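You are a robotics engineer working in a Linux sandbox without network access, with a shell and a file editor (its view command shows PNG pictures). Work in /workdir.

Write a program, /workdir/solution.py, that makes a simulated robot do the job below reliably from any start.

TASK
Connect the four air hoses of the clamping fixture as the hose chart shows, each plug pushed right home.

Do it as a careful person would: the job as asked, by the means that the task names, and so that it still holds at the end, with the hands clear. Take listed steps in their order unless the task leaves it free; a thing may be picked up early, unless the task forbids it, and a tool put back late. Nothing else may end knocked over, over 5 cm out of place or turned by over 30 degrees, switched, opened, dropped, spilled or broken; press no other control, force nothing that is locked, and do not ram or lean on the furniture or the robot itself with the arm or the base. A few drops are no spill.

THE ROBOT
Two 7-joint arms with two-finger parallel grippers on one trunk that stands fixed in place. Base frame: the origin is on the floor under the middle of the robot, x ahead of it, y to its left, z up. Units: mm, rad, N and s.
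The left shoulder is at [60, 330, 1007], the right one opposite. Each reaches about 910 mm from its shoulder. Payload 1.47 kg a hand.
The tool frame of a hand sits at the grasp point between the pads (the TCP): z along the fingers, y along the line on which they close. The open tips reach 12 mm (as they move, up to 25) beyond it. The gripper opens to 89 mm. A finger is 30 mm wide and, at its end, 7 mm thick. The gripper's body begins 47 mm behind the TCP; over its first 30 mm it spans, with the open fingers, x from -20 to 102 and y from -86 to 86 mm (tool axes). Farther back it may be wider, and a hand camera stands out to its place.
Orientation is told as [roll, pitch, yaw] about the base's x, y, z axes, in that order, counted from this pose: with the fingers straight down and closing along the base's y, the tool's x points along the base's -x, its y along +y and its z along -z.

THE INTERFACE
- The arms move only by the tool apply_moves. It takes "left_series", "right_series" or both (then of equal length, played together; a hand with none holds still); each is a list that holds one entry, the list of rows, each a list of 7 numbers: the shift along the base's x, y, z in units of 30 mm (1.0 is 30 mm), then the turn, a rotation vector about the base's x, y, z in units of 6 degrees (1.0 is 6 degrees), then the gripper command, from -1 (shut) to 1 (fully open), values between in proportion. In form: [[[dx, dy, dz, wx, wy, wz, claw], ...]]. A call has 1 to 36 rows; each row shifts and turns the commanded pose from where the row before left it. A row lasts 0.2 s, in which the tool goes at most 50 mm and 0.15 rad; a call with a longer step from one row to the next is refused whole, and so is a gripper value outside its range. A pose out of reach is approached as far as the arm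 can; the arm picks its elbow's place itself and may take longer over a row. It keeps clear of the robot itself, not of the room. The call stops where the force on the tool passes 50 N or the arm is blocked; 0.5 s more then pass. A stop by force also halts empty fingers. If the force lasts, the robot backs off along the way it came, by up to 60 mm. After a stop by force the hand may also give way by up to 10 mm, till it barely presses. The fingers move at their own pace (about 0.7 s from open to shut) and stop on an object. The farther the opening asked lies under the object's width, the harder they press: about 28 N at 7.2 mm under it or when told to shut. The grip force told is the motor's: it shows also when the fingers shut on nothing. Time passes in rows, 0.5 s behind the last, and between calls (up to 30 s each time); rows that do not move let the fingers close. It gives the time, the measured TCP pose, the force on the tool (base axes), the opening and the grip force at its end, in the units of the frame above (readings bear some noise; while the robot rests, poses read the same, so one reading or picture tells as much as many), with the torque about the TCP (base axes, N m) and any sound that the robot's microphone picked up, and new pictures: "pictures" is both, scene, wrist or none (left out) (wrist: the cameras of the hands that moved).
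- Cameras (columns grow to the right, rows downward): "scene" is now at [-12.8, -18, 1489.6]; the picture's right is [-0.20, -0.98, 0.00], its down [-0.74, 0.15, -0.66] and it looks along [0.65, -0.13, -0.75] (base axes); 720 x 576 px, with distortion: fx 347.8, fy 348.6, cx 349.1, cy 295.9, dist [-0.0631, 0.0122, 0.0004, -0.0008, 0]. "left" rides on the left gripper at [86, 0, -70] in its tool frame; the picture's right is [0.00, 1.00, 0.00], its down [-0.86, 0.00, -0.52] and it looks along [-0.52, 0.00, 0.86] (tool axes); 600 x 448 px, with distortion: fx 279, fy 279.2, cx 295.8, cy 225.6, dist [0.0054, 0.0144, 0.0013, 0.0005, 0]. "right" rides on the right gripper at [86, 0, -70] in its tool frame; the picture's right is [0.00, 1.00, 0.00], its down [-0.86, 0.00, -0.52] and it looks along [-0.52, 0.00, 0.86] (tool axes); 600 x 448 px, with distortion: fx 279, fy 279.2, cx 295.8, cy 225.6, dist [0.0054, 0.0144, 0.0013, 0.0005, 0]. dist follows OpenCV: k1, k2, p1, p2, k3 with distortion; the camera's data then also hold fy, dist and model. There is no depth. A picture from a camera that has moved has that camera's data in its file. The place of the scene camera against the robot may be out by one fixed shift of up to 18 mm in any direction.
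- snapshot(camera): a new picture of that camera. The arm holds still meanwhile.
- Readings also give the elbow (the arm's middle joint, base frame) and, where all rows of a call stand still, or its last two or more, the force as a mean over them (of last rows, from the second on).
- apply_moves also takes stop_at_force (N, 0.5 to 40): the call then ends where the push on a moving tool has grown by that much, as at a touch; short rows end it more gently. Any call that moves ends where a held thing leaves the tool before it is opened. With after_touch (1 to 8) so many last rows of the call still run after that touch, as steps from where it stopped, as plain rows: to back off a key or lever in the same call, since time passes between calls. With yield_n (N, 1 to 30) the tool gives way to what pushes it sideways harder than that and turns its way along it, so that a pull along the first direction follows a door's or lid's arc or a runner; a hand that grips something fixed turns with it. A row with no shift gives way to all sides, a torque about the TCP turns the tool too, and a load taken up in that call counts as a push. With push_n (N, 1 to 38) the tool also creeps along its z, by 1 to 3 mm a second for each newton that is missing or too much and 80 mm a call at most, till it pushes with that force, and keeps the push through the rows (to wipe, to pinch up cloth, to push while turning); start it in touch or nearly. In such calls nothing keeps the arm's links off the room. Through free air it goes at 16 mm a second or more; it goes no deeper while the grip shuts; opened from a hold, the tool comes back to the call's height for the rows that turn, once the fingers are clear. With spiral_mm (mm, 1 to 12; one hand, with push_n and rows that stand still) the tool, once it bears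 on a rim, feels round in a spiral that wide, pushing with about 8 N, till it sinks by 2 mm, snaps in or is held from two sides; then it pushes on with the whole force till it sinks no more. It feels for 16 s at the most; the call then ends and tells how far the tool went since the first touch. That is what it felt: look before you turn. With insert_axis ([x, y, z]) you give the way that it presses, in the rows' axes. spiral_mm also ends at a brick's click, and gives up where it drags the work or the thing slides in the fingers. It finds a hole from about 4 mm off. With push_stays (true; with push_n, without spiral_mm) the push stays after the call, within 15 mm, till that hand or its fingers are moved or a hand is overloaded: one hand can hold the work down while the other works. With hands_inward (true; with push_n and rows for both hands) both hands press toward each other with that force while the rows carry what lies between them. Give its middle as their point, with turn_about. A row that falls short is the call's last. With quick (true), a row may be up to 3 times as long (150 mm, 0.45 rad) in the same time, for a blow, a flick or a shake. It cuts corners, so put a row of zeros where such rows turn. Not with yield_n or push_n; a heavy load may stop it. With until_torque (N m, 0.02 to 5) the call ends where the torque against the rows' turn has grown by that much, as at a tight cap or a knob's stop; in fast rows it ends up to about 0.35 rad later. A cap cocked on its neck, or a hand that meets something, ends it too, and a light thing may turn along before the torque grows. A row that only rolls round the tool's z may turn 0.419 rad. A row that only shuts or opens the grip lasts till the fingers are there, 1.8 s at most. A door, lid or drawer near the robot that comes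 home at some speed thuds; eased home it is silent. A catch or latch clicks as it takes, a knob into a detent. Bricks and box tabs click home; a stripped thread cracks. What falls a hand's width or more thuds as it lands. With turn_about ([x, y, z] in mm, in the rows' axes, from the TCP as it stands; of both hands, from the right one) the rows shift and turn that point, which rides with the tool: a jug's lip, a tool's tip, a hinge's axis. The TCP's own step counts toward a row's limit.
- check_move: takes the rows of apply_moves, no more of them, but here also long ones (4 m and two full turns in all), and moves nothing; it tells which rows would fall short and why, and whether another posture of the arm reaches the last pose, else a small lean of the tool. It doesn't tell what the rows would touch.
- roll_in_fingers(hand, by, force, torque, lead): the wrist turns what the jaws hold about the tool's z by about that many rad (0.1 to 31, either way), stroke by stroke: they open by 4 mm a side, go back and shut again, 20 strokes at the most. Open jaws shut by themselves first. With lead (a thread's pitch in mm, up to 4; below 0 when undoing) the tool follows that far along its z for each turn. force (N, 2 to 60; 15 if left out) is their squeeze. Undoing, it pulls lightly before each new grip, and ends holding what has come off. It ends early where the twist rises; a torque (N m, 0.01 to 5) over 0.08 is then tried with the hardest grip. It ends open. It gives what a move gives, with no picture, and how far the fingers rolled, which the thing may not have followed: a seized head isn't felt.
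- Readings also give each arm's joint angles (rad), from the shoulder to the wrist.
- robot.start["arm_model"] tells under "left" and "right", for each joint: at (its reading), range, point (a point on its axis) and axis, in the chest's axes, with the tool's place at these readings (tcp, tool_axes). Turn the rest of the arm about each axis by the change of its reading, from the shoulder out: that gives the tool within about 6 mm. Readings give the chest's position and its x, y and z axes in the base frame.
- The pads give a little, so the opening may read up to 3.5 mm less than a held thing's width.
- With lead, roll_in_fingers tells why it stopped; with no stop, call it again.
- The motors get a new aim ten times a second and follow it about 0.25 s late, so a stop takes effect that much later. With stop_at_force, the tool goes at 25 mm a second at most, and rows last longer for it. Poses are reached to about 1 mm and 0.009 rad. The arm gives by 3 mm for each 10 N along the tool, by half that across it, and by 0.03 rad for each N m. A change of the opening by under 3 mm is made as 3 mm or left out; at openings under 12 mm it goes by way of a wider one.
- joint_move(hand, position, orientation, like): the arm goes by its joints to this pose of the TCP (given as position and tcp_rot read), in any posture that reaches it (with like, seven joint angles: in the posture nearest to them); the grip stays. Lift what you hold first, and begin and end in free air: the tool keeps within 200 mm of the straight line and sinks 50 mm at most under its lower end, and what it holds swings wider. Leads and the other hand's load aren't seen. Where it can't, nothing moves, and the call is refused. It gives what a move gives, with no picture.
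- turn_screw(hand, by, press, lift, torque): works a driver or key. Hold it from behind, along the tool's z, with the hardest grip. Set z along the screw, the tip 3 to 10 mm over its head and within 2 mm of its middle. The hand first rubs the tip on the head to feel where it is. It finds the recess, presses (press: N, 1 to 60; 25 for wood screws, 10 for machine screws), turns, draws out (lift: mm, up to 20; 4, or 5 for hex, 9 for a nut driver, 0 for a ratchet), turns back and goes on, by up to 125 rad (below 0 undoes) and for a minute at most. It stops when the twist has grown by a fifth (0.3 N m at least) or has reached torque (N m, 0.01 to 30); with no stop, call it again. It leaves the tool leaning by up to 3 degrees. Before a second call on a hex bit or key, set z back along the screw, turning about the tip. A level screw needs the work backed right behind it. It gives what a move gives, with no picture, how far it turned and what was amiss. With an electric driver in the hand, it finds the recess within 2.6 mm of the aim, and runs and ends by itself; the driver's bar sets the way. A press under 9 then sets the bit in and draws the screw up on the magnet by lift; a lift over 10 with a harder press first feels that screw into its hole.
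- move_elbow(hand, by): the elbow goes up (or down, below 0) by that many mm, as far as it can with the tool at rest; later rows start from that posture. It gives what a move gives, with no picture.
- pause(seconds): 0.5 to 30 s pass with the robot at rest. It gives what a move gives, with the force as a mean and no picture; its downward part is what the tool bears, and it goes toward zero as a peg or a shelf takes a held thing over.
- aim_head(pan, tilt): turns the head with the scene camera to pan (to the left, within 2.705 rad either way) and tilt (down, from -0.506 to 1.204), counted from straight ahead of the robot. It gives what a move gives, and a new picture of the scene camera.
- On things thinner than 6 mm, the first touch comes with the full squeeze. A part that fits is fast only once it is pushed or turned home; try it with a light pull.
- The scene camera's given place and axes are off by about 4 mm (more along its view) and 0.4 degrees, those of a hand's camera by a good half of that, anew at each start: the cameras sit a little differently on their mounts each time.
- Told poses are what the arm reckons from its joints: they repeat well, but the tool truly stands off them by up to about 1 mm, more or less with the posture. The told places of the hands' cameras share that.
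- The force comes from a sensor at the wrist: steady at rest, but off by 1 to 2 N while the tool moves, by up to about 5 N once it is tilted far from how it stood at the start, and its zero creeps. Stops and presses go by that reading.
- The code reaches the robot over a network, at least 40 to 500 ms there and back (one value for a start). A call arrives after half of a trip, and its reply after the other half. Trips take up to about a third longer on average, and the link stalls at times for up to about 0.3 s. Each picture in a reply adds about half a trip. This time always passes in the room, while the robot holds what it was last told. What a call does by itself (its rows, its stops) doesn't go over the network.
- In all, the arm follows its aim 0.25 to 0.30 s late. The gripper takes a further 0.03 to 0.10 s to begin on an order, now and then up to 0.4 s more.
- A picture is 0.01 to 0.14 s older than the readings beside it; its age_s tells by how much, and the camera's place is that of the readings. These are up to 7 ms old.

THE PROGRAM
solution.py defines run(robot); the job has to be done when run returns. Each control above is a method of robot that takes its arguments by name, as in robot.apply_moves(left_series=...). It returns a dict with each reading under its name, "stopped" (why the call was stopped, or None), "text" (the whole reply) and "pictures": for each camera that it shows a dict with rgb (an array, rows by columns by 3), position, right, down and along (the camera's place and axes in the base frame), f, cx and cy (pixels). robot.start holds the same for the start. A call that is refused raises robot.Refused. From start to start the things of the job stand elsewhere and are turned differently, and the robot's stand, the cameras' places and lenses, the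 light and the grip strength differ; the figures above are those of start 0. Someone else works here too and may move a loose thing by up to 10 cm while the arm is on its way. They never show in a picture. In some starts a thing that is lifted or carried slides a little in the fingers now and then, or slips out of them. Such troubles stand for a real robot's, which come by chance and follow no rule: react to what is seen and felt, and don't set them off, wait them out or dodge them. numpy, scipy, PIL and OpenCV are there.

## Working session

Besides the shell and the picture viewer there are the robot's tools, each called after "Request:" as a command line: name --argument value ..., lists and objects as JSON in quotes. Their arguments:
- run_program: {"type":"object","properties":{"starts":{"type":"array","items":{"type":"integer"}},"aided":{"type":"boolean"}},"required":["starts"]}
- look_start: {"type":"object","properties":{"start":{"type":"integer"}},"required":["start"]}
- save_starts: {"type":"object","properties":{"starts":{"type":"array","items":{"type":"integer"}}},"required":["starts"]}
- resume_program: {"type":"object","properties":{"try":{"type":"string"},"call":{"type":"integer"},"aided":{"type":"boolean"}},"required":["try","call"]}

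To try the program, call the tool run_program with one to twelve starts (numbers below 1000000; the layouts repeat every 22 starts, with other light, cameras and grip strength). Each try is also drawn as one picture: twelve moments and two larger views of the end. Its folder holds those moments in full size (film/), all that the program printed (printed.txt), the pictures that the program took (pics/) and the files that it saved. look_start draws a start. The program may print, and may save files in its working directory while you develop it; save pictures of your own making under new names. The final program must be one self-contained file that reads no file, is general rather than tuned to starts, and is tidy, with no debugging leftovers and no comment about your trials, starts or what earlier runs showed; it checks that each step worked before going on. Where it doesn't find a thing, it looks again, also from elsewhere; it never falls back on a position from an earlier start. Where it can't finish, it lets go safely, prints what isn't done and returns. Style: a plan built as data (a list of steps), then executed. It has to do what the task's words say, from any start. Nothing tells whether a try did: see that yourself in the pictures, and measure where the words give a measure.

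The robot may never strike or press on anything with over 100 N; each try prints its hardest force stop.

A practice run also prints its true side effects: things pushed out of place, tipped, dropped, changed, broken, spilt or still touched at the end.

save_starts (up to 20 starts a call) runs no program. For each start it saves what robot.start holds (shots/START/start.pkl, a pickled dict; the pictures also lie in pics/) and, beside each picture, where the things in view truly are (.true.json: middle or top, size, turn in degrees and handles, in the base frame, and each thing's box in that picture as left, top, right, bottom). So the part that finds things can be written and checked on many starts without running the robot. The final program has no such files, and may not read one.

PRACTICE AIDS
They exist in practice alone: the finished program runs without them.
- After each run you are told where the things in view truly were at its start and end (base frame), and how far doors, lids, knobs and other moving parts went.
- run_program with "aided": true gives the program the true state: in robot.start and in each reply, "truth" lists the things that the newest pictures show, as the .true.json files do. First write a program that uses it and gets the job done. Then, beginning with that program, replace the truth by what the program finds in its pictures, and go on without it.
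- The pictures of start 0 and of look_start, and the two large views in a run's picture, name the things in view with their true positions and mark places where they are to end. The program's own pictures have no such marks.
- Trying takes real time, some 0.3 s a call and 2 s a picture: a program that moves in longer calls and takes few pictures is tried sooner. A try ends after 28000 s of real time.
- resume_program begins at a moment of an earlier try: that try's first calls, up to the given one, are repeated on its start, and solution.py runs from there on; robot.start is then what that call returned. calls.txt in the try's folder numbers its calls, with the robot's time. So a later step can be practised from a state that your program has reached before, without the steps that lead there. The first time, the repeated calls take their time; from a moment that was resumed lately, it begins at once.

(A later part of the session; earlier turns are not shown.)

View /workdir/tmp/a.png

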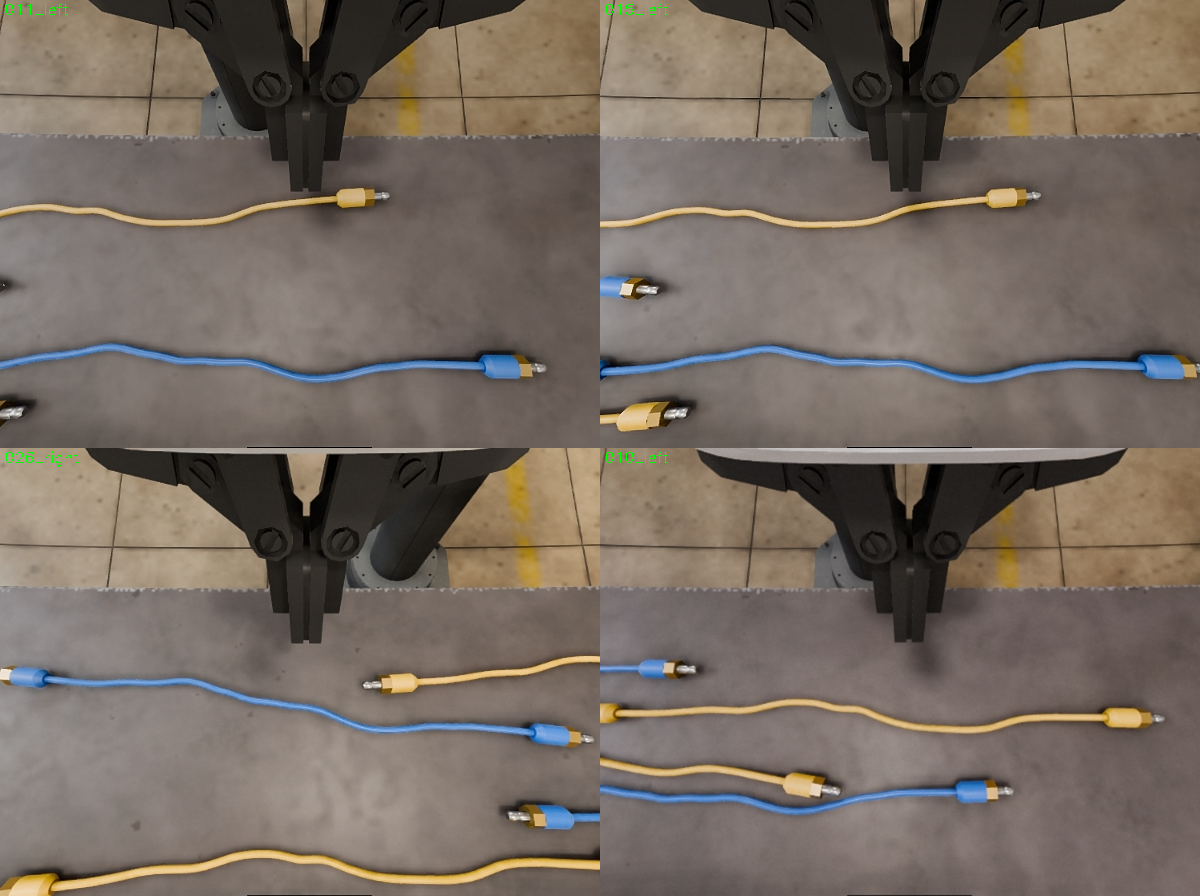

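```bash
cd /workdir && ls && wc -l src/*.py && cat src/a_geo.py && cat dev/build.sh dev/wrap.py
```

```text
__pycache__
dev
pics
runs
shots
solution.py
src
src_v1
start0
tmp
  110 src/a_geo.py
   95 src/b_fixture.py
  222 src/d_hoses.py
  163 src/h_hand.py
  479 src/m_job.py
   67 src/z_run.py
 1136 total
"""Connects the four air hoses of the clamping fixture as the hose chart shows.

Units are mm, N and degrees.  A hand's pose is (x, y, z, heading, lean, roll): the
heading is the way in which the camera side of the hand points, the lean tips the
fingers toward that side, and the roll turns the hand about the heading.
"""
from dataclasses import dataclass, replace
from functools import cached_property
from itertools import combinations, permutations, product
from typing import Callable

import cv2
import numpy as np
from scipy import ndimage, optimize, spatial
from scipy.spatial.transform import Rotation

# The fixture, from the middle of its row of ports: places to the left, heights.
PORTS = {"A": 262.0, "B": 166.0, "1": 66.0, "2": 22.0,
         "3": -22.0, "4": -66.0, "C": -166.0, "D": -262.0}
PORT_HEIGHT = 47.2
LABEL_RISE = 20.5

UP = np.array([0.0, 0.0, 1.0])


# ------------------------------------------------------------------ geometry

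def ahead(heading):
    angle = np.radians(heading)
    return np.stack([np.cos(angle), np.sin(angle), np.zeros_like(angle)], axis=-1)


def level_axes(heading):
    return np.array([ahead(heading), ahead(heading + 90), UP])


def wrap(angle):
    return (angle + 180.0) % 360.0 - 180.0


def attitude(heading, lean, roll):
    turn = Rotation.from_euler("ZXY", [heading, roll, -lean], degrees=True)
    return turn.as_matrix() @ np.diag([1.0, -1.0, -1.0])


class Picture:
    def __init__(self, data):
        self.rgb = np.asarray(data["rgb"], np.float32)
        self.grey = self.rgb.mean(axis=2)
        self.position = np.array(data["position"], float)
        u, _, vt = np.linalg.svd(np.array([data["right"], data["down"], data["along"]], float))
        self.axes = u @ vt
        self.focal = np.array([data["f"], data.get("fy", data["f"])], float)
        self.centre = np.array([data["cx"], data["cy"]], float)
        self.distortion = np.array(data.get("dist", np.zeros(5)), float)

    def project(self, points):
        local = (points - self.position) @ self.axes.T
        x, y = np.moveaxis(local[..., :2] / np.maximum(local[..., 2:], 1e-3), -1, 0)
        k1, k2, p1, p2, k3 = self.distortion
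        r = np.minimum(x * x + y * y, 4.0)
        gain = 1 + r * (k1 + r * (k2 + r * k3))
        bent = np.stack([x * gain + 2 * p1 * x * y + p2 * (r + 2 * x * x),
                         y * gain + 2 * p2 * x * y + p1 * (r + 2 * y * y)], axis=-1)
        return bent * self.focal + self.centre

    def sample(self, layer, points):
        """Values of an image layer at a 2-D grid of points; NaN outside the picture."""
        pixels = np.clip(self.project(points), -9, 9999).astype(np.float32)
        return cv2.remap(layer, pixels[..., 0], pixels[..., 1], cv2.INTER_LINEAR,
                         borderValue=(np.nan,) * 3)


def grid(origin, row_way, rows, column_way, columns):
    return origin + rows[:, None, None] * row_way + columns[None, :, None] * column_way


def span(low, high, step):
    return np.arange(low, high + step / 2, step)


def distances(points, others):
    """Level distance from each point to the nearest of the others."""
    if not len(others):
        return np.full(len(points), np.inf)
    return spatial.cKDTree(np.array(others)[:, :2]).query(np.array(points)[:, :2])[0]


def inside(value, low, high, blur):
    """1 between low and high, 0 outside, with soft edges."""
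    return np.clip(np.minimum(value - low, high - value) / blur + 0.5, 0, 1)


def likeness(seen, model):
    """Correlation of two arrays over the entries that are in view."""
    known = np.isfinite(seen)
    if known.mean() < 0.7:
        return 0.0
    a, b = seen[known] - seen[known].mean(), model[known] - model[known].mean()
    return float(a @ b / np.sqrt((a @ a) * (b @ b) + 1e-6))


def climb(score, start, steps):
    """The nearby arguments that give the highest score, and that score."""
    start = np.array(start, float)
    simplex = np.vstack([start, start + np.diag(steps)])
    best = optimize.minimize(lambda x: -score(x), start, method="Nelder-Mead",
                             options={"initial_simplex": simplex, "xatol": 0.03, "fatol": 1e-3})
    return best.x, -best.fun

#!/bin/bash
# usage: build.sh [experiment.py]
cd /workdir
cat src/[a-y]_*.py ${1:-src/z_run.py} dev/wrap.py > solution.py
python3 -m py_compile solution.py


# ---- development logging only
import pickle as _pk, traceback as _tb, builtins as _bi
np.set_printoptions(suppress=True,precision=1,linewidth=200)
_LOG=open('dbg.txt','w')
def _f(a): return '%.2f'%a if isinstance(a,float) else str(a)
def say(*a): _LOG.write('  [%d] '%len(ROBOT.log)+' '.join(map(_f,a))+'\n'); _LOG.flush()
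def print(*a):
    _LOG.write(' '.join(map(str,a))+'\n'); _LOG.flush()
    if not str(a[0]).endswith('done'): _bi.print(*a)
_N=[0]
def _save(tag,im):
    cv2.imwrite('%03d_%s.png'%(len(ROBOT.log),tag),im)
def _bgr(a): return np.clip(np.nan_to_num(a),0,255).astype(np.uint8)[:,:,::-1].copy()
def note_survey(job,views,plugs):
    f,s=job.fixture,1.8
    g=views[0].plane(4,span(-310,50,s)[::-1],span(-540,540,s)[::-1])
    a,b=[v.picture.sample(v.picture.rgb,g) for v in views]
    w=np.zeros(a.shape[:2],bool); w[:,:a.shape[1]//2]=True
    im=_bgr(np.where(w[...,None],a,b))
    def px(p): q=f.local(p); return (int(round((540-q[1])/s)),int(round((50-q[0])/s)))
    for i,p in enumerate(plugs):
        if p.other is not None and plugs.index(p.other)>i:
            cv2.polylines(im,[np.array([px(q) for q in p.hose])],False,[(0,0,255),(0,130,0),(255,0,255),(0,0,0),(255,255,255)][sum(1 for k,q in enumerate(plugs[:i]) if q.other is not None and plugs.index(q.other)>k)%5],1)
        cv2.arrowedLine(im,px(p.point(-22)),px(p.point(22)),(0,255,0) if p.other else (0,0,255),1,tipLength=.2)
    cv2.putText(im,str(len(ROBOT.log)),(4,16),0,.5,(0,255,0),1)
    _save('survey',im)
    def nm(p): return (p.port or '(%d,%d,%d)'%(*f.local(p.centre)[:2],p.heading))+':%d'%(p.match*100)
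    say('survey',' | '.join('%s %s-%s c%d'%(p.colour[0],nm(p),nm(p.other) if p.other else '?',getattr(p,'cost',-1)) for i,p in enumerate(plugs) if p.other is None or plugs.index(p.other)>i))
    _pk.dump((f.middle,f.heading,[h.camera_error for h in job.hands]),open('fixture.pkl','wb'))
def _true(p):
    T=[t for t in ROBOT.truth or [] if 'plug' in t['name']]
    return min(T,key=lambda t:np.linalg.norm(np.array(t['centre'])-p)) if T else None
def note_pick(job,plug,seen,room):
    t=_true(seen.centre); R=np.array([ahead(seen.heading),ahead(seen.heading+90),UP])
    say('hover',job.fixture.local(seen.centre)[:2],seen.heading,'m',seen.match,'vs survey',R@(seen.centre-plug.centre),'room',room,*(('true-seen',R@(t['centre']-seen.centre),t['tilt']) if t else ()))
def note_held(job,hand,held,match,slide,side):
    t=_true(held)
    say('held',hand.name,'slide',slide,'side',side,'m',match,'gap',hand.gap,*(('true-seen',t['centre']-held,'z',t['centre'][2],t['tilt']) if t else ()))
def true_tip(job,hand,port=None):
    t=_true(job.fixture.port(port) if port else hand.position+[20,0,-20])
    return (t['centre'],t['tilt']) if t else ''
def note_press(job,reached,force,lead,hand):
    say('     press %.1f'%reached,force,lead,true_tip(job,hand),'SNAP' if hand.snapped else '',hand.stopped or '')
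class _Proxy:
    def __init__(s, r):
        s._r=r; s.start=r.start; s.Refused=r.Refused; s.log=[]; s.truth=r.start.get('truth')
    def __getattr__(s, name):
        f=getattr(s._r,name)
        def call(**kw):
            rep=f(**kw)
            if rep.get('truth'): s.truth=rep['truth']
            s.log.append((name,kw,{k:v for k,v in rep.items() if k not in('pictures','text')}))
            if rep.get('heard') and 'snap' not in str(rep['heard']): say('HEARD',rep['heard'])
            if rep.get('stopped') and 'stop_at_force' not in kw: say('STOPPED',rep['stopped'])
            return rep
        return call
_run=run
def run(robot):
    global ROBOT
    ROBOT=p=_Proxy(robot)
    try: _run(p)
    except Exception: print(_tb.format_exc())
    finally: _pk.dump(p.log,open('log.pkl','wb'))
```

```bash
cd /workdir && cat src/b_fixture.py src/h_hand.py
```

```text
# ------------------------------------------------------------------ the fixture

@dataclass
class Fixture:
    middle: np.ndarray
    heading: float

    @property
    def inward(self):
        return ahead(self.heading)

    @property
    def left(self):
        return ahead(self.heading + 90)

    @property
    def table(self):
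        return self.middle[2] - PORT_HEIGHT

    def port(self, name):
        return self.middle + PORTS[name] * self.left

    @property
    def axes(self):
        return level_axes(self.heading)

    def local(self, points):
        return (points - self.middle) @ self.axes.T

    def over_table(self, depth, side, height=0.0):
        return self.middle + np.array([depth, side, height - PORT_HEIGHT]) @ self.axes

    def in_the_way(self, points):
        """Whether any of the points lies in the fixture's blocks or in its valves."""
        depth, side, rise = self.local(points).T
        blocks, valves = (depth > -4) & (rise < 36), (depth > 8) & (rise < 64)
        return bool(np.any((blocks | valves) & (np.abs(side) < 390)))


def port_pattern(step):
    """Heights, side offsets and brightness of a port's hole with the label over it."""
    rise, side = span(-10, 30, step), span(-14, 14, step)
    v, u = rise[:, None] - LABEL_RISE, side[None, :]
    label = inside(u, -9, 9, 1.5) * inside(v, -8, 8, 1.5)
    letter = inside(u, -3.5, 3.5, 2) * inside(v, -5.5, 5.5, 2)
    hole = inside(np.hypot(rise[:, None], u), -9, 4, 1.5)
    return rise, side, (label - 0.6 * letter - 0.6 * hole).astype(np.float32)


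def port_likeness(picture, place, heading, step=1.0):
    rise, side, pattern = port_pattern(step)
    face = grid(place, UP, rise, ahead(heading + 90), side)
    return likeness(picture.sample(picture.grey, face), pattern)


def find_fixture(pictures):
    """Sweeps upright planes through the room for the row of eight labelled ports."""
    depths, sides, heights = span(520, 900, 4), span(-700, 700, 2), span(700, 900, 2)
    rise, side, pattern = port_pattern(2.0)
    votes = []
    for depth in depths:
        plane = grid(depth * ahead(0), UP, heights, ahead(90), sides)
        views = [np.nan_to_num(p.sample(p.grey, plane)) for p in pictures]
        matches = [cv2.matchTemplate(v, pattern, cv2.TM_CCOEFF_NORMED) for v in views]
        votes.append(sum(ndimage.maximum_filter(np.clip(m, 0, 1) ** 2, 3) for m in matches))
    votes = np.array(votes)
    best = (0.0, None)
    for heading in span(-15, 15, 1):
        offsets = np.outer(list(PORTS.values()), ahead(heading + 90)[:2]) / [4, 2]
        total = sum(np.roll(votes, (-i, -j), (0, 2)) for i, j in np.rint(offsets).astype(int))
        i, k, j = np.unravel_index(total.argmax(), total.shape)
        if total[i, k, j] > best[0]:
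            best = (total[i, k, j], [depths[i], sides[j] - side[0], heights[k] - rise[0], heading])
    return fit_fixture(pictures, best[1]) if best[1] else None


def fit_fixture(pictures, guess):
    """Refines the fixture's place; each picture may be shifted by its camera's error."""
    def row_likeness(picture, pose):
        fixture = Fixture(np.array(pose[:3]), pose[3])
        return np.array([port_likeness(picture, fixture.port(n), pose[3]) for n in PORTS])

    fits, weights = [], []
    for picture in pictures:
        pose, _ = climb(lambda x: row_likeness(picture, x).sum(), guess, [3, 3, 3, 0.7])
        matched = row_likeness(picture, pose) > 0.5
        if matched.sum() >= 4:
            fits.append(pose)
            weights.append(np.ptp(np.array(list(PORTS.values()))[matched]) ** 2)
    if not fits or max(weights) < 400 ** 2:
        return None
    pose = np.average(fits, axis=0, weights=weights)
    return Fixture(pose[:3], pose[3])


# ------------------------------------------------------------------ the hands

# The hand, in its own axes.
FINGER_REACH, FINGER_HALF_WIDTH, FINGER_EDGE, FINGER_TIP = 25.2, 15.0, 12.5, 7.0
OPEN = 88.8


def low_pose(corner, heading, lean):
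    """The pose that puts the lowest corner of the finger tips at a point."""
    tilt = attitude(heading, lean, 0)
    return np.r_[corner - tilt @ [-FINGER_HALF_WIDTH, 0, FINGER_REACH], heading, lean, 0]


def shifted(pose, shift):
    return np.r_[pose[:3] + shift, pose[3:]]


def outline(pose, gap):
    """Points that stand out on the hand: finger tips, knuckles, body and camera."""
    finger = [(FINGER_TIP, FINGER_REACH), (14.5, 16), (14.5, -18), (33, -28), (52, -38)]
    points = [(x, gap / 2 + y, z) for y, z in finger for x in (-15, 15)]
    points += [(-28, 52, -47), (28, 52, -47), (102, 20, -52)]
    points += [(x, -y, z) for x, y, z in points]
    return pose[:3] + np.array(points) @ attitude(*pose[3:]).T


class Setback(Exception):
    """A step did not work out; it may be tried again."""


class Hand:
    def __init__(self, robot, name):
        self.robot, self.name = robot, name
        self.side = 1 if name == "left" else -1
        self.claw = 1.0
        self.camera_error = np.zeros(3)
        self.gripped_at = None
        self.snapped = False
        self.take(robot.start)

    def take(self, reply):
        """Keeps the readings of a reply."""
        def reading(key):
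            return np.array(reply[f"{self.name}_{key}"], float)

        turn = Rotation.from_euler("xyz", reading("tcp_rot")) * Rotation.from_euler("z", np.pi)
        heading, roll, pitch = turn.as_euler("ZXY", degrees=True)
        wrist = self.side * np.degrees(reading("joint angles")[6])
        self.pose = np.r_[reading("position"), wrist + wrap(heading - wrist), -pitch, roll]
        self.force = np.array(reply.get(f"{self.name}_mean force", reading("contact_force")), float)
        self.gap = float(reading("finger_gap"))
        self.stopped = reply.get("stopped")
        self.snapped |= "snap" in str(reply.get("heard", ""))

    @property
    def position(self):
        return self.pose[:3]

    def rows(self, poses, stride, turn):
        """Rows that lead from the present pose through the given ones."""
        rows, here = [], self.pose
        for goal in np.array(poses, float):
            change = goal - here
            count = max(np.linalg.norm(change[:3]) / stride, np.linalg.norm(change[3:]) / turn, 1)
            way = np.linspace(here, goal, int(np.ceil(count)) + 1)
            for a, b in zip(way, way[1:]):
                twist = Rotation.from_matrix(attitude(*b[3:]) @ attitude(*a[3:]).T)
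                rows.append(self.row(b[:3] - a[:3], twist.as_rotvec(degrees=True)))
            here = goal
        return rows

    def row(self, shift=(0, 0, 0), twist=(0, 0, 0)):
        return [*(float(s) / 30 for s in shift), *(float(t) / 6 for t in twist), self.claw]

    def play(self, rows, **options):
        return play({self: rows}, **options)

    def move(self, *poses, stride=35.0, turn=7.0, **options):
        """Moves through the poses; tells whether the hand got to the last one."""
        return self.play(self.rows(poses, stride, turn), **options)

    def go(self, pose, stride=35.0):
        go({self: pose}, stride)

    def settle(self):
        self.play([self.row()] * 3)

    def set_gap(self, gap):
        self.claw = float(np.clip(2 * gap / OPEN - 1, -1, 1))
        self.gripped_at = self.pose if gap == 0 else None
        if not self.play([self.row()] * 2):
            self.settle()

    @property
    def holding(self):
        return self.gripped_at is not None and self.gap > 3

    def facing(self, pose):
        """The same pose with its heading as near as may be to the middle of the wrist's range."""
        along_arm = np.degrees(np.arctan2(pose[1] - 330 * self.side, pose[0] - 60))
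        twist = wrap(pose[3] - along_arm)
        return np.r_[pose[:3], along_arm + twist, pose[4:]], abs(twist)

    def reaches(self, *poses):
        poses, twists = zip(*map(self.facing, poses))
        if max(twists) > 145:
            return False
        reply = self.robot.check_move(**{f"{self.name}_series": [self.rows(poses, 250, 60)]})
        return not reply.get(f"{self.name} hand would fall short")

    def look(self):
        picture = Picture(self.robot.snapshot(camera=self.name)["pictures"][self.name])
        picture.position += attitude(*self.pose[3:]) @ self.camera_error
        return picture

    def gauge_camera(self, picture):
        """Finds how far the camera sits off, from where it shows the shut finger tips."""
        axes = attitude(*self.pose[3:]).T
        tip = self.position + np.array([FINGER_EDGE, 0, FINGER_REACH]) @ axes
        along, across = span(-7, 9, 0.5), span(-13, 13, 0.5)
        clear = 1 - (inside(along, -99, 0, 1)[:, None]
                     * inside(across, -FINGER_TIP, FINGER_TIP, 1)[None, :])
        light = np.minimum(picture.grey, 80)

        def score(x):
            origin = tip + x[0] * axes[2] + x[1] * axes[1]
            return likeness(picture.sample(light, grid(origin, axes[2], along, axes[1], across)), clear)

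        guess = max(product(span(-9, 9, 3), span(-6, 6, 3)), key=score)
        (reach, side), match = climb(score, guess, [1, 1])
        if match < 0.8:
            raise Setback(f"the {self.name} camera does not show its fingers")
        sight = (tip - picture.position) @ axes.T
        error = np.array([0, side, reach])
        self.camera_error -= error - sight * (error @ sight) / (sight @ sight)
        say("cam", self.name, self.camera_error, match)  #DBG



def play(rows_of, **options):
    """Plays rows for one hand or for both; tells whether they ran to their end."""
    robot, count = next(iter(rows_of)).robot, max(map(len, rows_of.values()))
    for first in range(0, count, 36):
        series = {f"{hand.name}_series": [(rows + [hand.row()] * count)[first:min(first + 36, count)]]
                  for hand, rows in rows_of.items()}
        reply = robot.apply_moves(**series, **options)
        for hand in rows_of:
            hand.take(reply)
        if reply.get("stopped"):
            return False
    return True


def go(pose_of, stride=35.0):
    """Moves one hand or both through free air; a hose that slides off them doesn't end it."""
    for _ in range(3):
        if play({hand: hand.rows([pose], stride, 7.0) for hand, pose in pose_of.items()}):
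            return
        reason = next(iter(pose_of)).stopped
        if "held thing" not in reason:
            break
    raise Setback(f"a move {reason}")
```

```bash
cd /workdir && cat src/d_hoses.py
```

```text
# ------------------------------------------------------------------ plugs and hoses

# A plug, along its axis from its middle.
PLUG_RADIUS, PLUG_TIP, PLUG_SHOULDER, PLUG_REAR = 8.0, 22.0, 8.0, -22.0
HOSE_RADIUS, HOSE_LENGTH, HOSE_STEP = 3.0, 400.0, 6.0
COLOURS = ("blue", "yellow")


@dataclass(eq=False)
class Plug:
    colour: str
    centre: np.ndarray
    heading: float
    match: float
    view: "TableView"
    port: str = None
    other: "Plug" = None
    hose: np.ndarray = None

    def point(self, along):
        return self.centre + np.multiply.outer(along, ahead(self.heading))

    def overlaps(self, plug):
        body = span(-18, 6, 6)
        rise = np.abs(self.centre[2] - plug.centre[2])
        return distances(self.point(body), plug.point(body)).min() < 9 + rise / 2


def plug_pattern(colour, a, b):
    """A plug from above: its height, its share of colour, and all but one or the other flank."""
    radius = np.interp(a, [-22.5, -22, -18, 8, 8.5], [HOSE_RADIUS, 5, 8, 8, 0])
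    height = np.sqrt(np.maximum(radius ** 2 - b ** 2, 0))
    front = PLUG_SHOULDER if colour == "yellow" else 0.0  # the brass hexagon passes for yellow
    shown = inside(b, -radius, radius, 1.5) * inside(a, -99, front, 1.5)
    near = (a >= -38) & (a <= 20) & (np.abs(b) <= 12)
    halves = [near & (side * b <= np.maximum(radius - 1, 3)) for side in (1, -1)]
    return np.stack([a, b, height], axis=-1), shown, halves


PLUG_PATTERNS = {colour: plug_pattern(colour, *np.mgrid[-38:21, -12:13]) for colour in COLOURS}


class TableView:
    """A picture of the table, with the blue and the yellow parts told from the rest."""

    def __init__(self, picture, fixture):
        self.picture, self.fixture = picture, fixture
        top = self.plane(0, span(-250, -20, 2), span(-480, 480, 2))
        seen = picture.sample(picture.rgb, top)
        seen = seen[seen.mean(axis=2) > 40]
        plain = np.median(seen if len(seen) else picture.rgb.reshape(-1, 3), axis=0)
        red, blue = picture.rgb[..., 0], picture.rgb[..., 2]
        lit = np.clip((red / plain[0] - 0.7) / 0.4, 0, 1)
        self.layers = {"yellow": (red - blue - (plain[0] - plain[2]) - 10) * lit,
                       "blue": blue * plain[0] / plain[2] - red - 15}
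        for colour, layer in self.layers.items():
            seen = picture.sample(layer, top)
            full = np.percentile(seen[seen > 30], 75) if (seen > 30).sum() > 50 else 70.0
            layer = np.clip(layer / np.float32(full), 0, 1)
            width = int(30 * picture.focal[0] / (picture.position[2] - fixture.table)) * 2 + 1
            broad = cv2.medianBlur((255 * layer).astype(np.uint8), width) > 60
            self.layers[colour] = np.where(broad, np.float32(0.4), layer)  # floor or wood, no hose
        blue = blue * plain[0] / plain[2]
        self.tint = (red - blue) / (red + blue + 20)

    def plane(self, height, depths, sides):
        fixture = self.fixture
        return grid(fixture.over_table(0, 0, height), fixture.inward, depths, fixture.left, sides)

    def shows(self, colour, points):
        return self.picture.sample(self.layers[colour], points)

    def on_level(self, point, height):
        """Where the line of sight through a point meets a level above the table."""
        ray = point - self.picture.position
        return point + ray * (self.fixture.table + height - point[2]) / ray[2]

    def plug_likeness(self, colour, centre, heading):
        """How well a plug fits here; a hose of its colour may lie along one flank."""
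        points, shown, halves = PLUG_PATTERNS[colour]
        seen = self.shows(colour, centre + points @ level_axes(heading))
        filled = np.nan_to_num(seen[19:37, 8:17]).mean()
        one_sided = max(likeness(seen[half], shown[half]) for half in halves)
        return max(likeness(seen, shown), one_sided - 0.1) * min(1.0, filled / 0.65)

    def fit_plug(self, colour, centre, heading):
        def score(x):
            return self.plug_likeness(colour, np.array([x[0], x[1], centre[2]]), x[2])

        (x, y, heading), match = climb(score, [centre[0], centre[1], heading], [2, 2, 6])
        return Plug(colour, np.array([x, y, centre[2]]), wrap(heading), match, self)

    def fit_held_plug(self, colour, centre, heading):
        """The place of a plug that lies in the shade of the fingers, and how well it fits."""
        points, shown, _ = PLUG_PATTERNS["yellow"]
        sleeve = PLUG_PATTERNS["blue"][1] * (2 if colour == "blue" else 0)
        axes, tint = level_axes(heading), np.clip(self.tint, -0.4, 0.4)

        def score(x):
            seen = self.picture.sample(tint, centre + (points[14:] + [x[0], x[1], 0]) @ axes)
            return likeness(seen, (shown - sleeve)[14:])

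        shift, match = climb(score, max(product(span(-12, 12, 2), [0]), key=score), [1, 1])
        return centre + shift @ axes[:2], match

    def fit_hose(self, colour, way):
        """The shift that lays a stretch of a traced hose onto what this picture shows."""
        run = way[0] - way[-1]
        shifts = np.outer(span(-10, 10, 0.5), np.cross(UP, run) / np.linalg.norm(run))
        shown = np.nan_to_num(self.shows(colour, shifts[:, None] + way)).mean(axis=1)
        shown = ndimage.uniform_filter(shown, 13, mode="constant")
        return shifts[shown.argmax()], shown.max()

    @cached_property
    def seated_plugs(self):
        plugs = []
        for name in PORTS:
            home = self.fixture.port(name) - PLUG_SHOULDER * self.fixture.inward
            plug = max((self.fit_plug(colour, home, self.fixture.heading) for colour in COLOURS),
                       key=lambda plug: plug.match)
            depth, side, _ = self.fixture.axes @ (plug.centre - home)
            straight = abs(wrap(plug.heading - self.fixture.heading)) < 20
            if plug.match > 0.65 and straight and -16 < depth < 8 and abs(side) < 7:
                plugs.append(replace(plug, port=name))
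        return plugs

    def lying_plugs(self, colour):
        """All that looks like a plug on the table, some of it both ways round."""
        ground = self.plane(PLUG_RADIUS, span(-300, 16, 2), span(-600, 600, 2))
        seen, headings = np.nan_to_num(self.shows(colour, ground)), span(0, 345, 15)
        window = grid(0, self.fixture.inward, span(-38, 38, 2), self.fixture.left, span(-38, 38, 2))
        contrast = np.zeros((len(headings), *seen.shape))
        for layer, heading in zip(contrast, headings):
            _, shown, halves = plug_pattern(colour, window @ ahead(heading), window @ ahead(heading + 90))
            for half in halves:
                kernel = (shown - shown[half].mean()) * half
                np.maximum(layer, cv2.filter2D(seen, -1, kernel / np.sum(kernel ** 2)), out=layer)
        peaks = (contrast == ndimage.maximum_filter(contrast, (5, 7, 7), mode="wrap")) & (contrast > 0.62)
        fits = [self.fit_plug(colour, ground[i, j], headings[k]) for k, i, j in np.argwhere(peaks)]
        found = [replace(p, centre=self.on_level(p.centre, PLUG_RADIUS)) for p in self.seated_plugs]
        for plug in sorted(fits, key=lambda p: -p.match):
            if plug.match > 0.62 and not any(
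                    p.port or p.match > plug.match + 0.12 or abs(wrap(p.heading - plug.heading)) < 40
                    for p in found if p.overlaps(plug)):
                found.append(plug)
        return [plug for plug in found if not plug.port]

    def trace(self, plug, ends):
        """Follows a plug's hose; for each of the ends, the cost and the way to it."""
        bends = np.array([-24.0, -12, -5, 0, 5, 12, 24])
        ways = self.on_level(plug.point(PLUG_REAR), HOSE_RADIUS)[None, None]
        headings, costs = np.array([plug.heading + 180]), np.zeros(1)
        best = [(np.inf, None)] * len(ends)
        for length in span(HOSE_STEP, HOSE_LENGTH + 60, HOSE_STEP):
            headings = (headings[:, None] + bends).ravel()
            parents = np.arange(len(headings)) // len(bends)
            tips = ways[parents, -1] + HOSE_STEP * ahead(headings)
            shown = np.minimum(np.nan_to_num(self.shows(plug.colour, tips[None])[0]) / 0.7, 1)
            costs = (costs[:, None] + (bends / 30) ** 2).ravel() + 1 - shown
            order = np.argsort(costs)
            cells = np.rint(np.c_[tips[:, :2] / 2, headings / 10])[order] @ [1e8, 1e4, 1]
            keep = order[np.sort(np.unique(cells, return_index=True)[1])[:500]]
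            ways = np.concatenate([ways[parents[keep]], tips[keep, None]], axis=1)
            headings, costs = headings[keep], costs[keep]
            for i, end in enumerate(ends):
                goal = self.on_level(end.point(PLUG_REAR), HOSE_RADIUS)
                total = (costs + np.linalg.norm(ways[:, -1] - goal, axis=1) / 3
                         + np.abs(wrap(headings - end.heading)) / 20
                         + abs(length - HOSE_LENGTH) / (15 if end.port or plug.port else 5))
                if total.min() < best[i][0]:
                    best[i] = (total.min(), ways[total.argmin()])
        return best

    def links(self, colour):
        """The likely hoses of a colour, each as its cost, its two plugs and its way."""
        plugs = [p for p in self.seated_plugs if p.colour == colour] + self.lying_plugs(colour)
        for plug in plugs:
            ends = [end for end in plugs if not end.overlaps(plug)]
            for end, (cost, way) in zip(ends, self.trace(plug, ends)):
                cost += 20 * (2 - plug.match - end.match)
                if cost < 40:
                    yield cost, plug, end, way

    def clutter(self, plug=None, with_hose=False):
        """Points of the table that blue or yellow things cover, but for the given plug."""
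        ground = self.plane(HOSE_RADIUS, span(-300, -4, 1.5), span(-600, 600, 1.5))
        points = ground[sum(self.shows(colour, ground) for colour in COLOURS) > 0.45]
        own = [(plug.point(span(-20, 6, 2)), PLUG_RADIUS + 2.5)] if plug else []
        own += [(plug.hose, HOSE_RADIUS + 4.5)] if with_hose else []
        for centres, radius in own:
            rays = points - self.picture.position
            misses = np.linalg.norm(np.cross(rays[:, None], centres - self.picture.position), axis=2)
            points = points[misses.min(axis=1) > radius * np.linalg.norm(rays, axis=1)]
        return points


def find_plugs(views):
    """The plugs in several views; each is linked with its hose's other end, or is in a port."""
    def same(plug, other):
        return plug.port == other.port if plug.port or other.port else plug.overlaps(other)

    def apart(links):
        return not any(same(p, q) for a, b in combinations(links, 2) for p in a[1:3] for q in b[1:3])

    plugs = []
    for colour in COLOURS:
        links = [link for view in views for link in view.links(colour)]
        choices = [choice for count in (0, 1, 2) for choice in combinations(links, count)]
        for cost, plug, end, way in min(filter(apart, choices),
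                                        key=lambda choice: sum(link[0] - 40 for link in choice)):
            plug.other, plug.hose, end.other, end.hose = end, way, plug, way[::-1]
            plug.cost = end.cost = cost  #DBG
            plugs += [plug, end]
    for plug in (plug for view in views for plug in view.seated_plugs):
        if not any(same(plug, other) for other in plugs):
            plugs.append(plug)
    return plugs


def count_linked(plugs):
    return sum(plug.other is not None for plug in plugs)
```

```bash
cd /workdir && sed -n 1,260p src/m_job.py
```

```text
# ------------------------------------------------------------------ the job

LEAN = 20.0            # of the fingers toward a plug's tip
RAKE_LEAN = 40.0
GRIP_CORNER = -25.0    # the place of the fingers' lowest corner along a plug
FINGER_ROOM = 17.5     # what the fingers need beside a plug, from its axis
HOVER = 115.0          # height of the finger tips that clears everything on the table
STAND_OFF = 50.0       # of a plug's tip from its port, for the look at both
PLUG_ENTRY = PLUG_TIP - PLUG_SHOULDER
PAST_RIM = 2.8         # a tip that gets this deep is in the bore
RIM_FORCE, HOME_FORCE = 16.0, 37.0
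BORE_SEARCH = [(0, 0), (0, 2.5), (0, -2.5), (0, 5), (2.5, 0), (-2.5, 0), (0, -5), (0, 7.5)]
VIEWPOINTS = [(-220, 200), (-250, 260), (-200, 160), (-235, 310)]


class Job:
    def __init__(self, robot):
        self.hands = [Hand(robot, "left"), Hand(robot, "right")]
        self.fixture = None
        self.chart = None
        self.plugs = None
        self.viewpoint = 0
        self.mouths = {}
        self.home = set()

    # ---- looking

    def locate(self, attempt):
        """Finds the fixture and reads the chart."""
        back, out = [(0, 0), (60, 90), (-30, 170)][attempt % 3]
        go({hand: [500 - back, hand.side * (150 + out), 1000, -180 * hand.side, -45, 0]
            for hand in self.hands})
        pictures = [hand.look() for hand in self.hands]
        self.fixture = find_fixture(pictures)
        if self.fixture is None:
            raise Setback("the fixture is not in view")
        self.chart = [("1", "B", "blue"), ("2", "A", "yellow"), ("3", "C", "blue"), ("4", "D", "yellow")]
        say(self.fixture)  #DBG
        go({hand: [430, hand.side * 300, 1050, -180 * hand.side, 0, 0] for hand in self.hands})
        self.park(*self.hands)

    def gauge(self, attempt, hand):
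        """Gauges a hand's camera by its fingers, and the table's height by touch."""
        fixture, side = self.fixture, hand.side * (230 - 40 * (attempt % 4))
        hand.set_gap(0)
        hand.go(low_pose(fixture.over_table(-200, side, HOVER), fixture.heading, LEAN))
        picture = hand.look()
        hand.gauge_camera(picture)
        view = TableView(picture, fixture)
        spots = view.plane(0, span(-200, -80, 5), side + span(-100, 100, 5)).reshape(-1, 3)
        room = distances(spots, view.clutter())
        if room.max() < 25:
            raise Setback("no bare spot on the table")
        pose = low_pose(spots[room.argmax()], fixture.heading, LEAN)
        hand.go(shifted(pose, HOVER * UP))
        height = self.touch_down(hand, pose, slack=12)
        if height is None:
            raise Setback("the fingers did not feel the table")
        fixture.middle[2] += height
        say("table", fixture.table)  #DBG
        self.lift_off(hand)

    def survey(self):
        """All plugs and hoses; looks anew if any was touched, and from elsewhere if need be."""
        if self.plugs is None:
            sightings = []
            for _ in range(3):
                depth, side = VIEWPOINTS[self.viewpoint % len(VIEWPOINTS)]
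                for hand in self.hands:
                    hand.claw = 1.0
                go({hand: np.r_[self.fixture.over_table(depth, hand.side * side, 360),
                                self.fixture.heading, LEAN, 0] for hand in self.hands})
                views = [TableView(hand.look(), self.fixture) for hand in self.hands]
                sightings.append(find_plugs(views))
                note_survey(self, views, sightings[-1])  #DBG
                if count_linked(sightings[-1]) == len(PORTS):
                    break
                self.viewpoint += 1
            self.plugs = max(reversed(sightings), key=count_linked)
        return self.plugs

    def plug_for(self, port):
        """The plug that is in this port or is to go into it."""
        plugs = self.survey()
        seated = {plug.port: plug for plug in plugs if plug.port}
        if port in seated:
            return seated[port]
        first, second, colour = next(line for line in self.chart if port in line[:2])
        partner = seated.get(second if port == first else first)
        if partner:
            if partner.other is None or partner.other.port:
                raise Setback(f"the hose from port {partner.port} shows no free end")
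            return partner.other
        lines = [line[:2] for line in self.chart
                 if line[2] == colour and not any(name in seated for name in line[:2])]
        loose = [p for p in plugs if p.colour == colour and not p.port and not p.other.port]
        count = min(len(lines), len(loose) // 2)
        choices = [{name: end for line, plug in zip(served, ends)
                    for name, end in zip(line, (plug, plug.other))}
                   for served in combinations(lines, count) for ends in permutations(loose, count)
                   if not any(plug.other in ends for plug in ends)]
        choice = min(choices, key=lambda choice: sum(
            np.sum((plug.centre - self.fixture.port(name)) ** 2) for name, plug in choice.items()))
        if port not in choice:
            raise Setback(f"a loose {colour} hose is not in view")
        return choice[port]

    # ---- moving

    def park(self, *hands):
        go({hand: [400, hand.side * 470, 1050, 0, LEAN, 0] for hand in hands})

    def choose_hand(self, *poses):
        """The hand that suits these poses, with the other one out of its way."""
        side = np.mean([pose[1] for pose in poses])
        for hand in sorted(self.hands, key=lambda hand: -hand.side * side):
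            if hand.reaches(shifted(poses[0], HOVER * UP), *poses):
                self.park(next(other for other in self.hands if other is not hand))
                return hand
        return None

    def touch_down(self, hand, pose, slack=3.5):
        """Lowers the finger tips to the table; tells how far above the pose they felt it."""
        self.plugs = None
        hand.go(shifted(pose, (18 + slack) * UP), stride=25)
        for force in (3, 6):
            if hand.move(shifted(pose, -(2 + slack) * UP), stride=2.5, stop_at_force=force):
                hand.go(shifted(pose, 0.8 * UP))
                say("touch none")  #DBG
                return None
            height = hand.position[2] - pose[2]
            say("touch", height)  #DBG
            if height < slack:
                hand.go(shifted(pose, (height + 0.8) * UP))
                return height
        raise Setback("the fingers came down on something")

    def lift_off(self, hand):
        rise = self.fixture.table + HOVER + 30 - hand.position[2]
        if rise > 1:
            hand.go(shifted(hand.pose, rise * UP), stride=20)

    def carry(self, hand, *poses):
        """Moves what is held, minding a hose that snags and a plug that slips out."""
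        width = hand.gap
        if not hand.move(*poses, stride=10, turn=5, stop_at_force=12) or hand.gap < width - 3:
            say("carry", hand.stopped, hand.gap, hand.force)  #DBG
            hand.settle()
            raise Setback("the hose caught" if hand.holding else "the hose slipped out of the fingers")

    def let_go(self):
        """Lays what is held back where it was taken, and raises both hands."""
        self.plugs = None
        for hand in self.hands:
            if hand.holding:
                depth = self.fixture.local(hand.position)[0]
                away = shifted(hand.pose, min(-100 - depth, 0) * self.fixture.inward)
                if hand.move(away, stride=5, stop_at_force=20):
                    hand.move(shifted(hand.gripped_at, 45 * UP), stride=10, turn=5, stop_at_force=12)
                    low = np.r_[hand.position[:2], hand.gripped_at[2], hand.pose[3:]]
                    hand.move(low, stride=4, stop_at_force=4)
                hand.set_gap(hand.gap + 10)
            if self.fixture:
                self.lift_off(hand)

    # ---- making a plug free to be gripped

    def grip_pose(self, plug):
        corner = plug.point(GRIP_CORNER)
        return low_pose(np.r_[corner[:2], self.fixture.table], plug.heading, LEAN)

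    def near_fixture(self, plug):
        return self.fixture.in_the_way(outline(self.grip_pose(plug), 32))

    def finger_room(self, plug):
        """How far from the plug's axis the outsides of the fingers may come down."""
        axes = level_axes(plug.heading)
        a, b, _ = axes @ (plug.view.clutter(plug) - plug.centre).T
        limits = [np.abs(b[(a > GRIP_CORNER - 4) & (a < -6) & (np.abs(b) > 8)]), [99]]
        under = (a > -6) & (a < 10) & (np.abs(b) < 15)
        if np.any(b[under] > 8) and np.any(b[under] < -8):
            return 0
        for other in self.plugs:
            if not other.port and np.linalg.norm(other.centre - plug.centre) > 13:
                along = span(PLUG_REAR, PLUG_TIP, 2)
                a, b, _ = axes @ (other.point(along) - plug.centre).T
                radius = np.where(along <= PLUG_SHOULDER, PLUG_RADIUS + 6, 5)
                limits.append((np.abs(b) - radius)[(a > GRIP_CORNER - 12) & (a < 8)])
        return np.concatenate(limits).min()

    def lies_free(self, plug):
        return not self.near_fixture(plug) and self.finger_room(plug) >= FINGER_ROOM

    def is_ready(self, port):
        """Whether the plug for a port can be taken as it lies."""
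        try:
            plug = self.plug_for(port)
        except Setback:
            return False
        return plug.port is not None or self.lies_free(plug)

    def surroundings(self, plug):
        """Points of the table that are covered by other things than this plug and its hose."""
        tips = [p.point(span(0, PLUG_TIP, 4)) for p in self.plugs if p is not plug]
        return np.vstack([plug.view.clutter(plug, with_hose=True), *tips])

    def lying_part(self, plug):
        """The points of a hose, counted from this plug, that the fingers may touch."""
        return range(4, len(plug.hose) - (25 if plug.other.port else 4))

    def find_hold(self, plug, others):
        """The nearest place where the fingers fit round the hose: its number, a pose, a gap."""
        hose, holds = plug.hose, []
        for i in self.lying_part(plug):
            run = hose[i - 2] - hose[i + 2]
            heading = (np.degrees(np.arctan2(run[1], run[0])) + 90) % 180 - 90
            pose = low_pose(hose[i] - FINGER_HALF_WIDTH * ahead(heading) - HOSE_RADIUS * UP, heading, 0)
            gap = min(2 * (distances(hose[i - 3:i + 4], others).min() - FINGER_TIP - 1), 24)
            if (gap >= 12 and self.fixture.local(hose[i])[0] > -260
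                    and not self.fixture.in_the_way(outline(pose, gap + 6))):
                holds.append((i, pose, gap))
        return min(holds, key=lambda hold: HOSE_STEP * hold[0] - 3 * hold[2], default=None)

    def find_place(self, plug, i, others):
        """The shift and turn of a hose's point that give its plug the most room."""
        fixture, hose = self.fixture, plug.hose
        end = np.vstack([plug.point(span(PLUG_REAR, PLUG_TIP, 4)), hose[:i]]) - hose[i]
        end = end[np.linalg.norm(end, axis=1) < 120]
        moves = []
        for way, far, turn in product(span(0, 330, 30), (25, 45, 70, 100), (0, -30, 30, -60, 60)):
            spot = hose[i] + far * ahead(way)
            laid = spot + Rotation.from_euler("z", turn, degrees=True).apply(end)
            depths, sides, _ = fixture.local(np.vstack([laid, spot])).T
            reach = np.linalg.norm(spot - hose[-1])
            if (-240 < depths.min() and depths.max() < -82 and np.abs(sides).max() < 490
                    and not (plug.other.port and reach > HOSE_LENGTH - HOSE_STEP * i - 45)):
                backward = max(abs(wrap(plug.heading + turn - fixture.heading)) - 110, 0)
                slack = max(np.linalg.norm(hose[i] - hose[-1]) - reach, 0)
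                room = min(distances(laid, others).min(), 35)
                moves.append((room - far / 12 - slack / 12 - abs(turn) / 6 - backward, way, far, turn))
        if not moves:
            raise Setback("no room to lay the plug down")
        _, way, far, turn = max(moves)
        return np.r_[far * ahead(way), turn, 0, 0]

    def drag(self, plug, hold, others):
        """Takes a plug by its hose and lays it where it has room."""
        i, pose, gap = hold
        change = self.find_place(plug, i, others)
        hand = self.choose_hand(pose, pose + change)
        if hand is None:
            raise Setback("the hose is out of reach")
        hand.go(shifted(pose, HOVER * UP - 35 * ahead(pose[3])))
        shift, match = TableView(hand.look(), self.fixture).fit_hose(plug.colour, plug.hose[i - 3:i + 4])
        say("drag", hand.name, i, gap, self.fixture.local(plug.hose[i]), change, shift, match)  #DBG
        if match < 0.55:
            raise Setback("the hose is no longer where it was seen")
        pose = shifted(pose, shift)
        hand.set_gap(gap)
```

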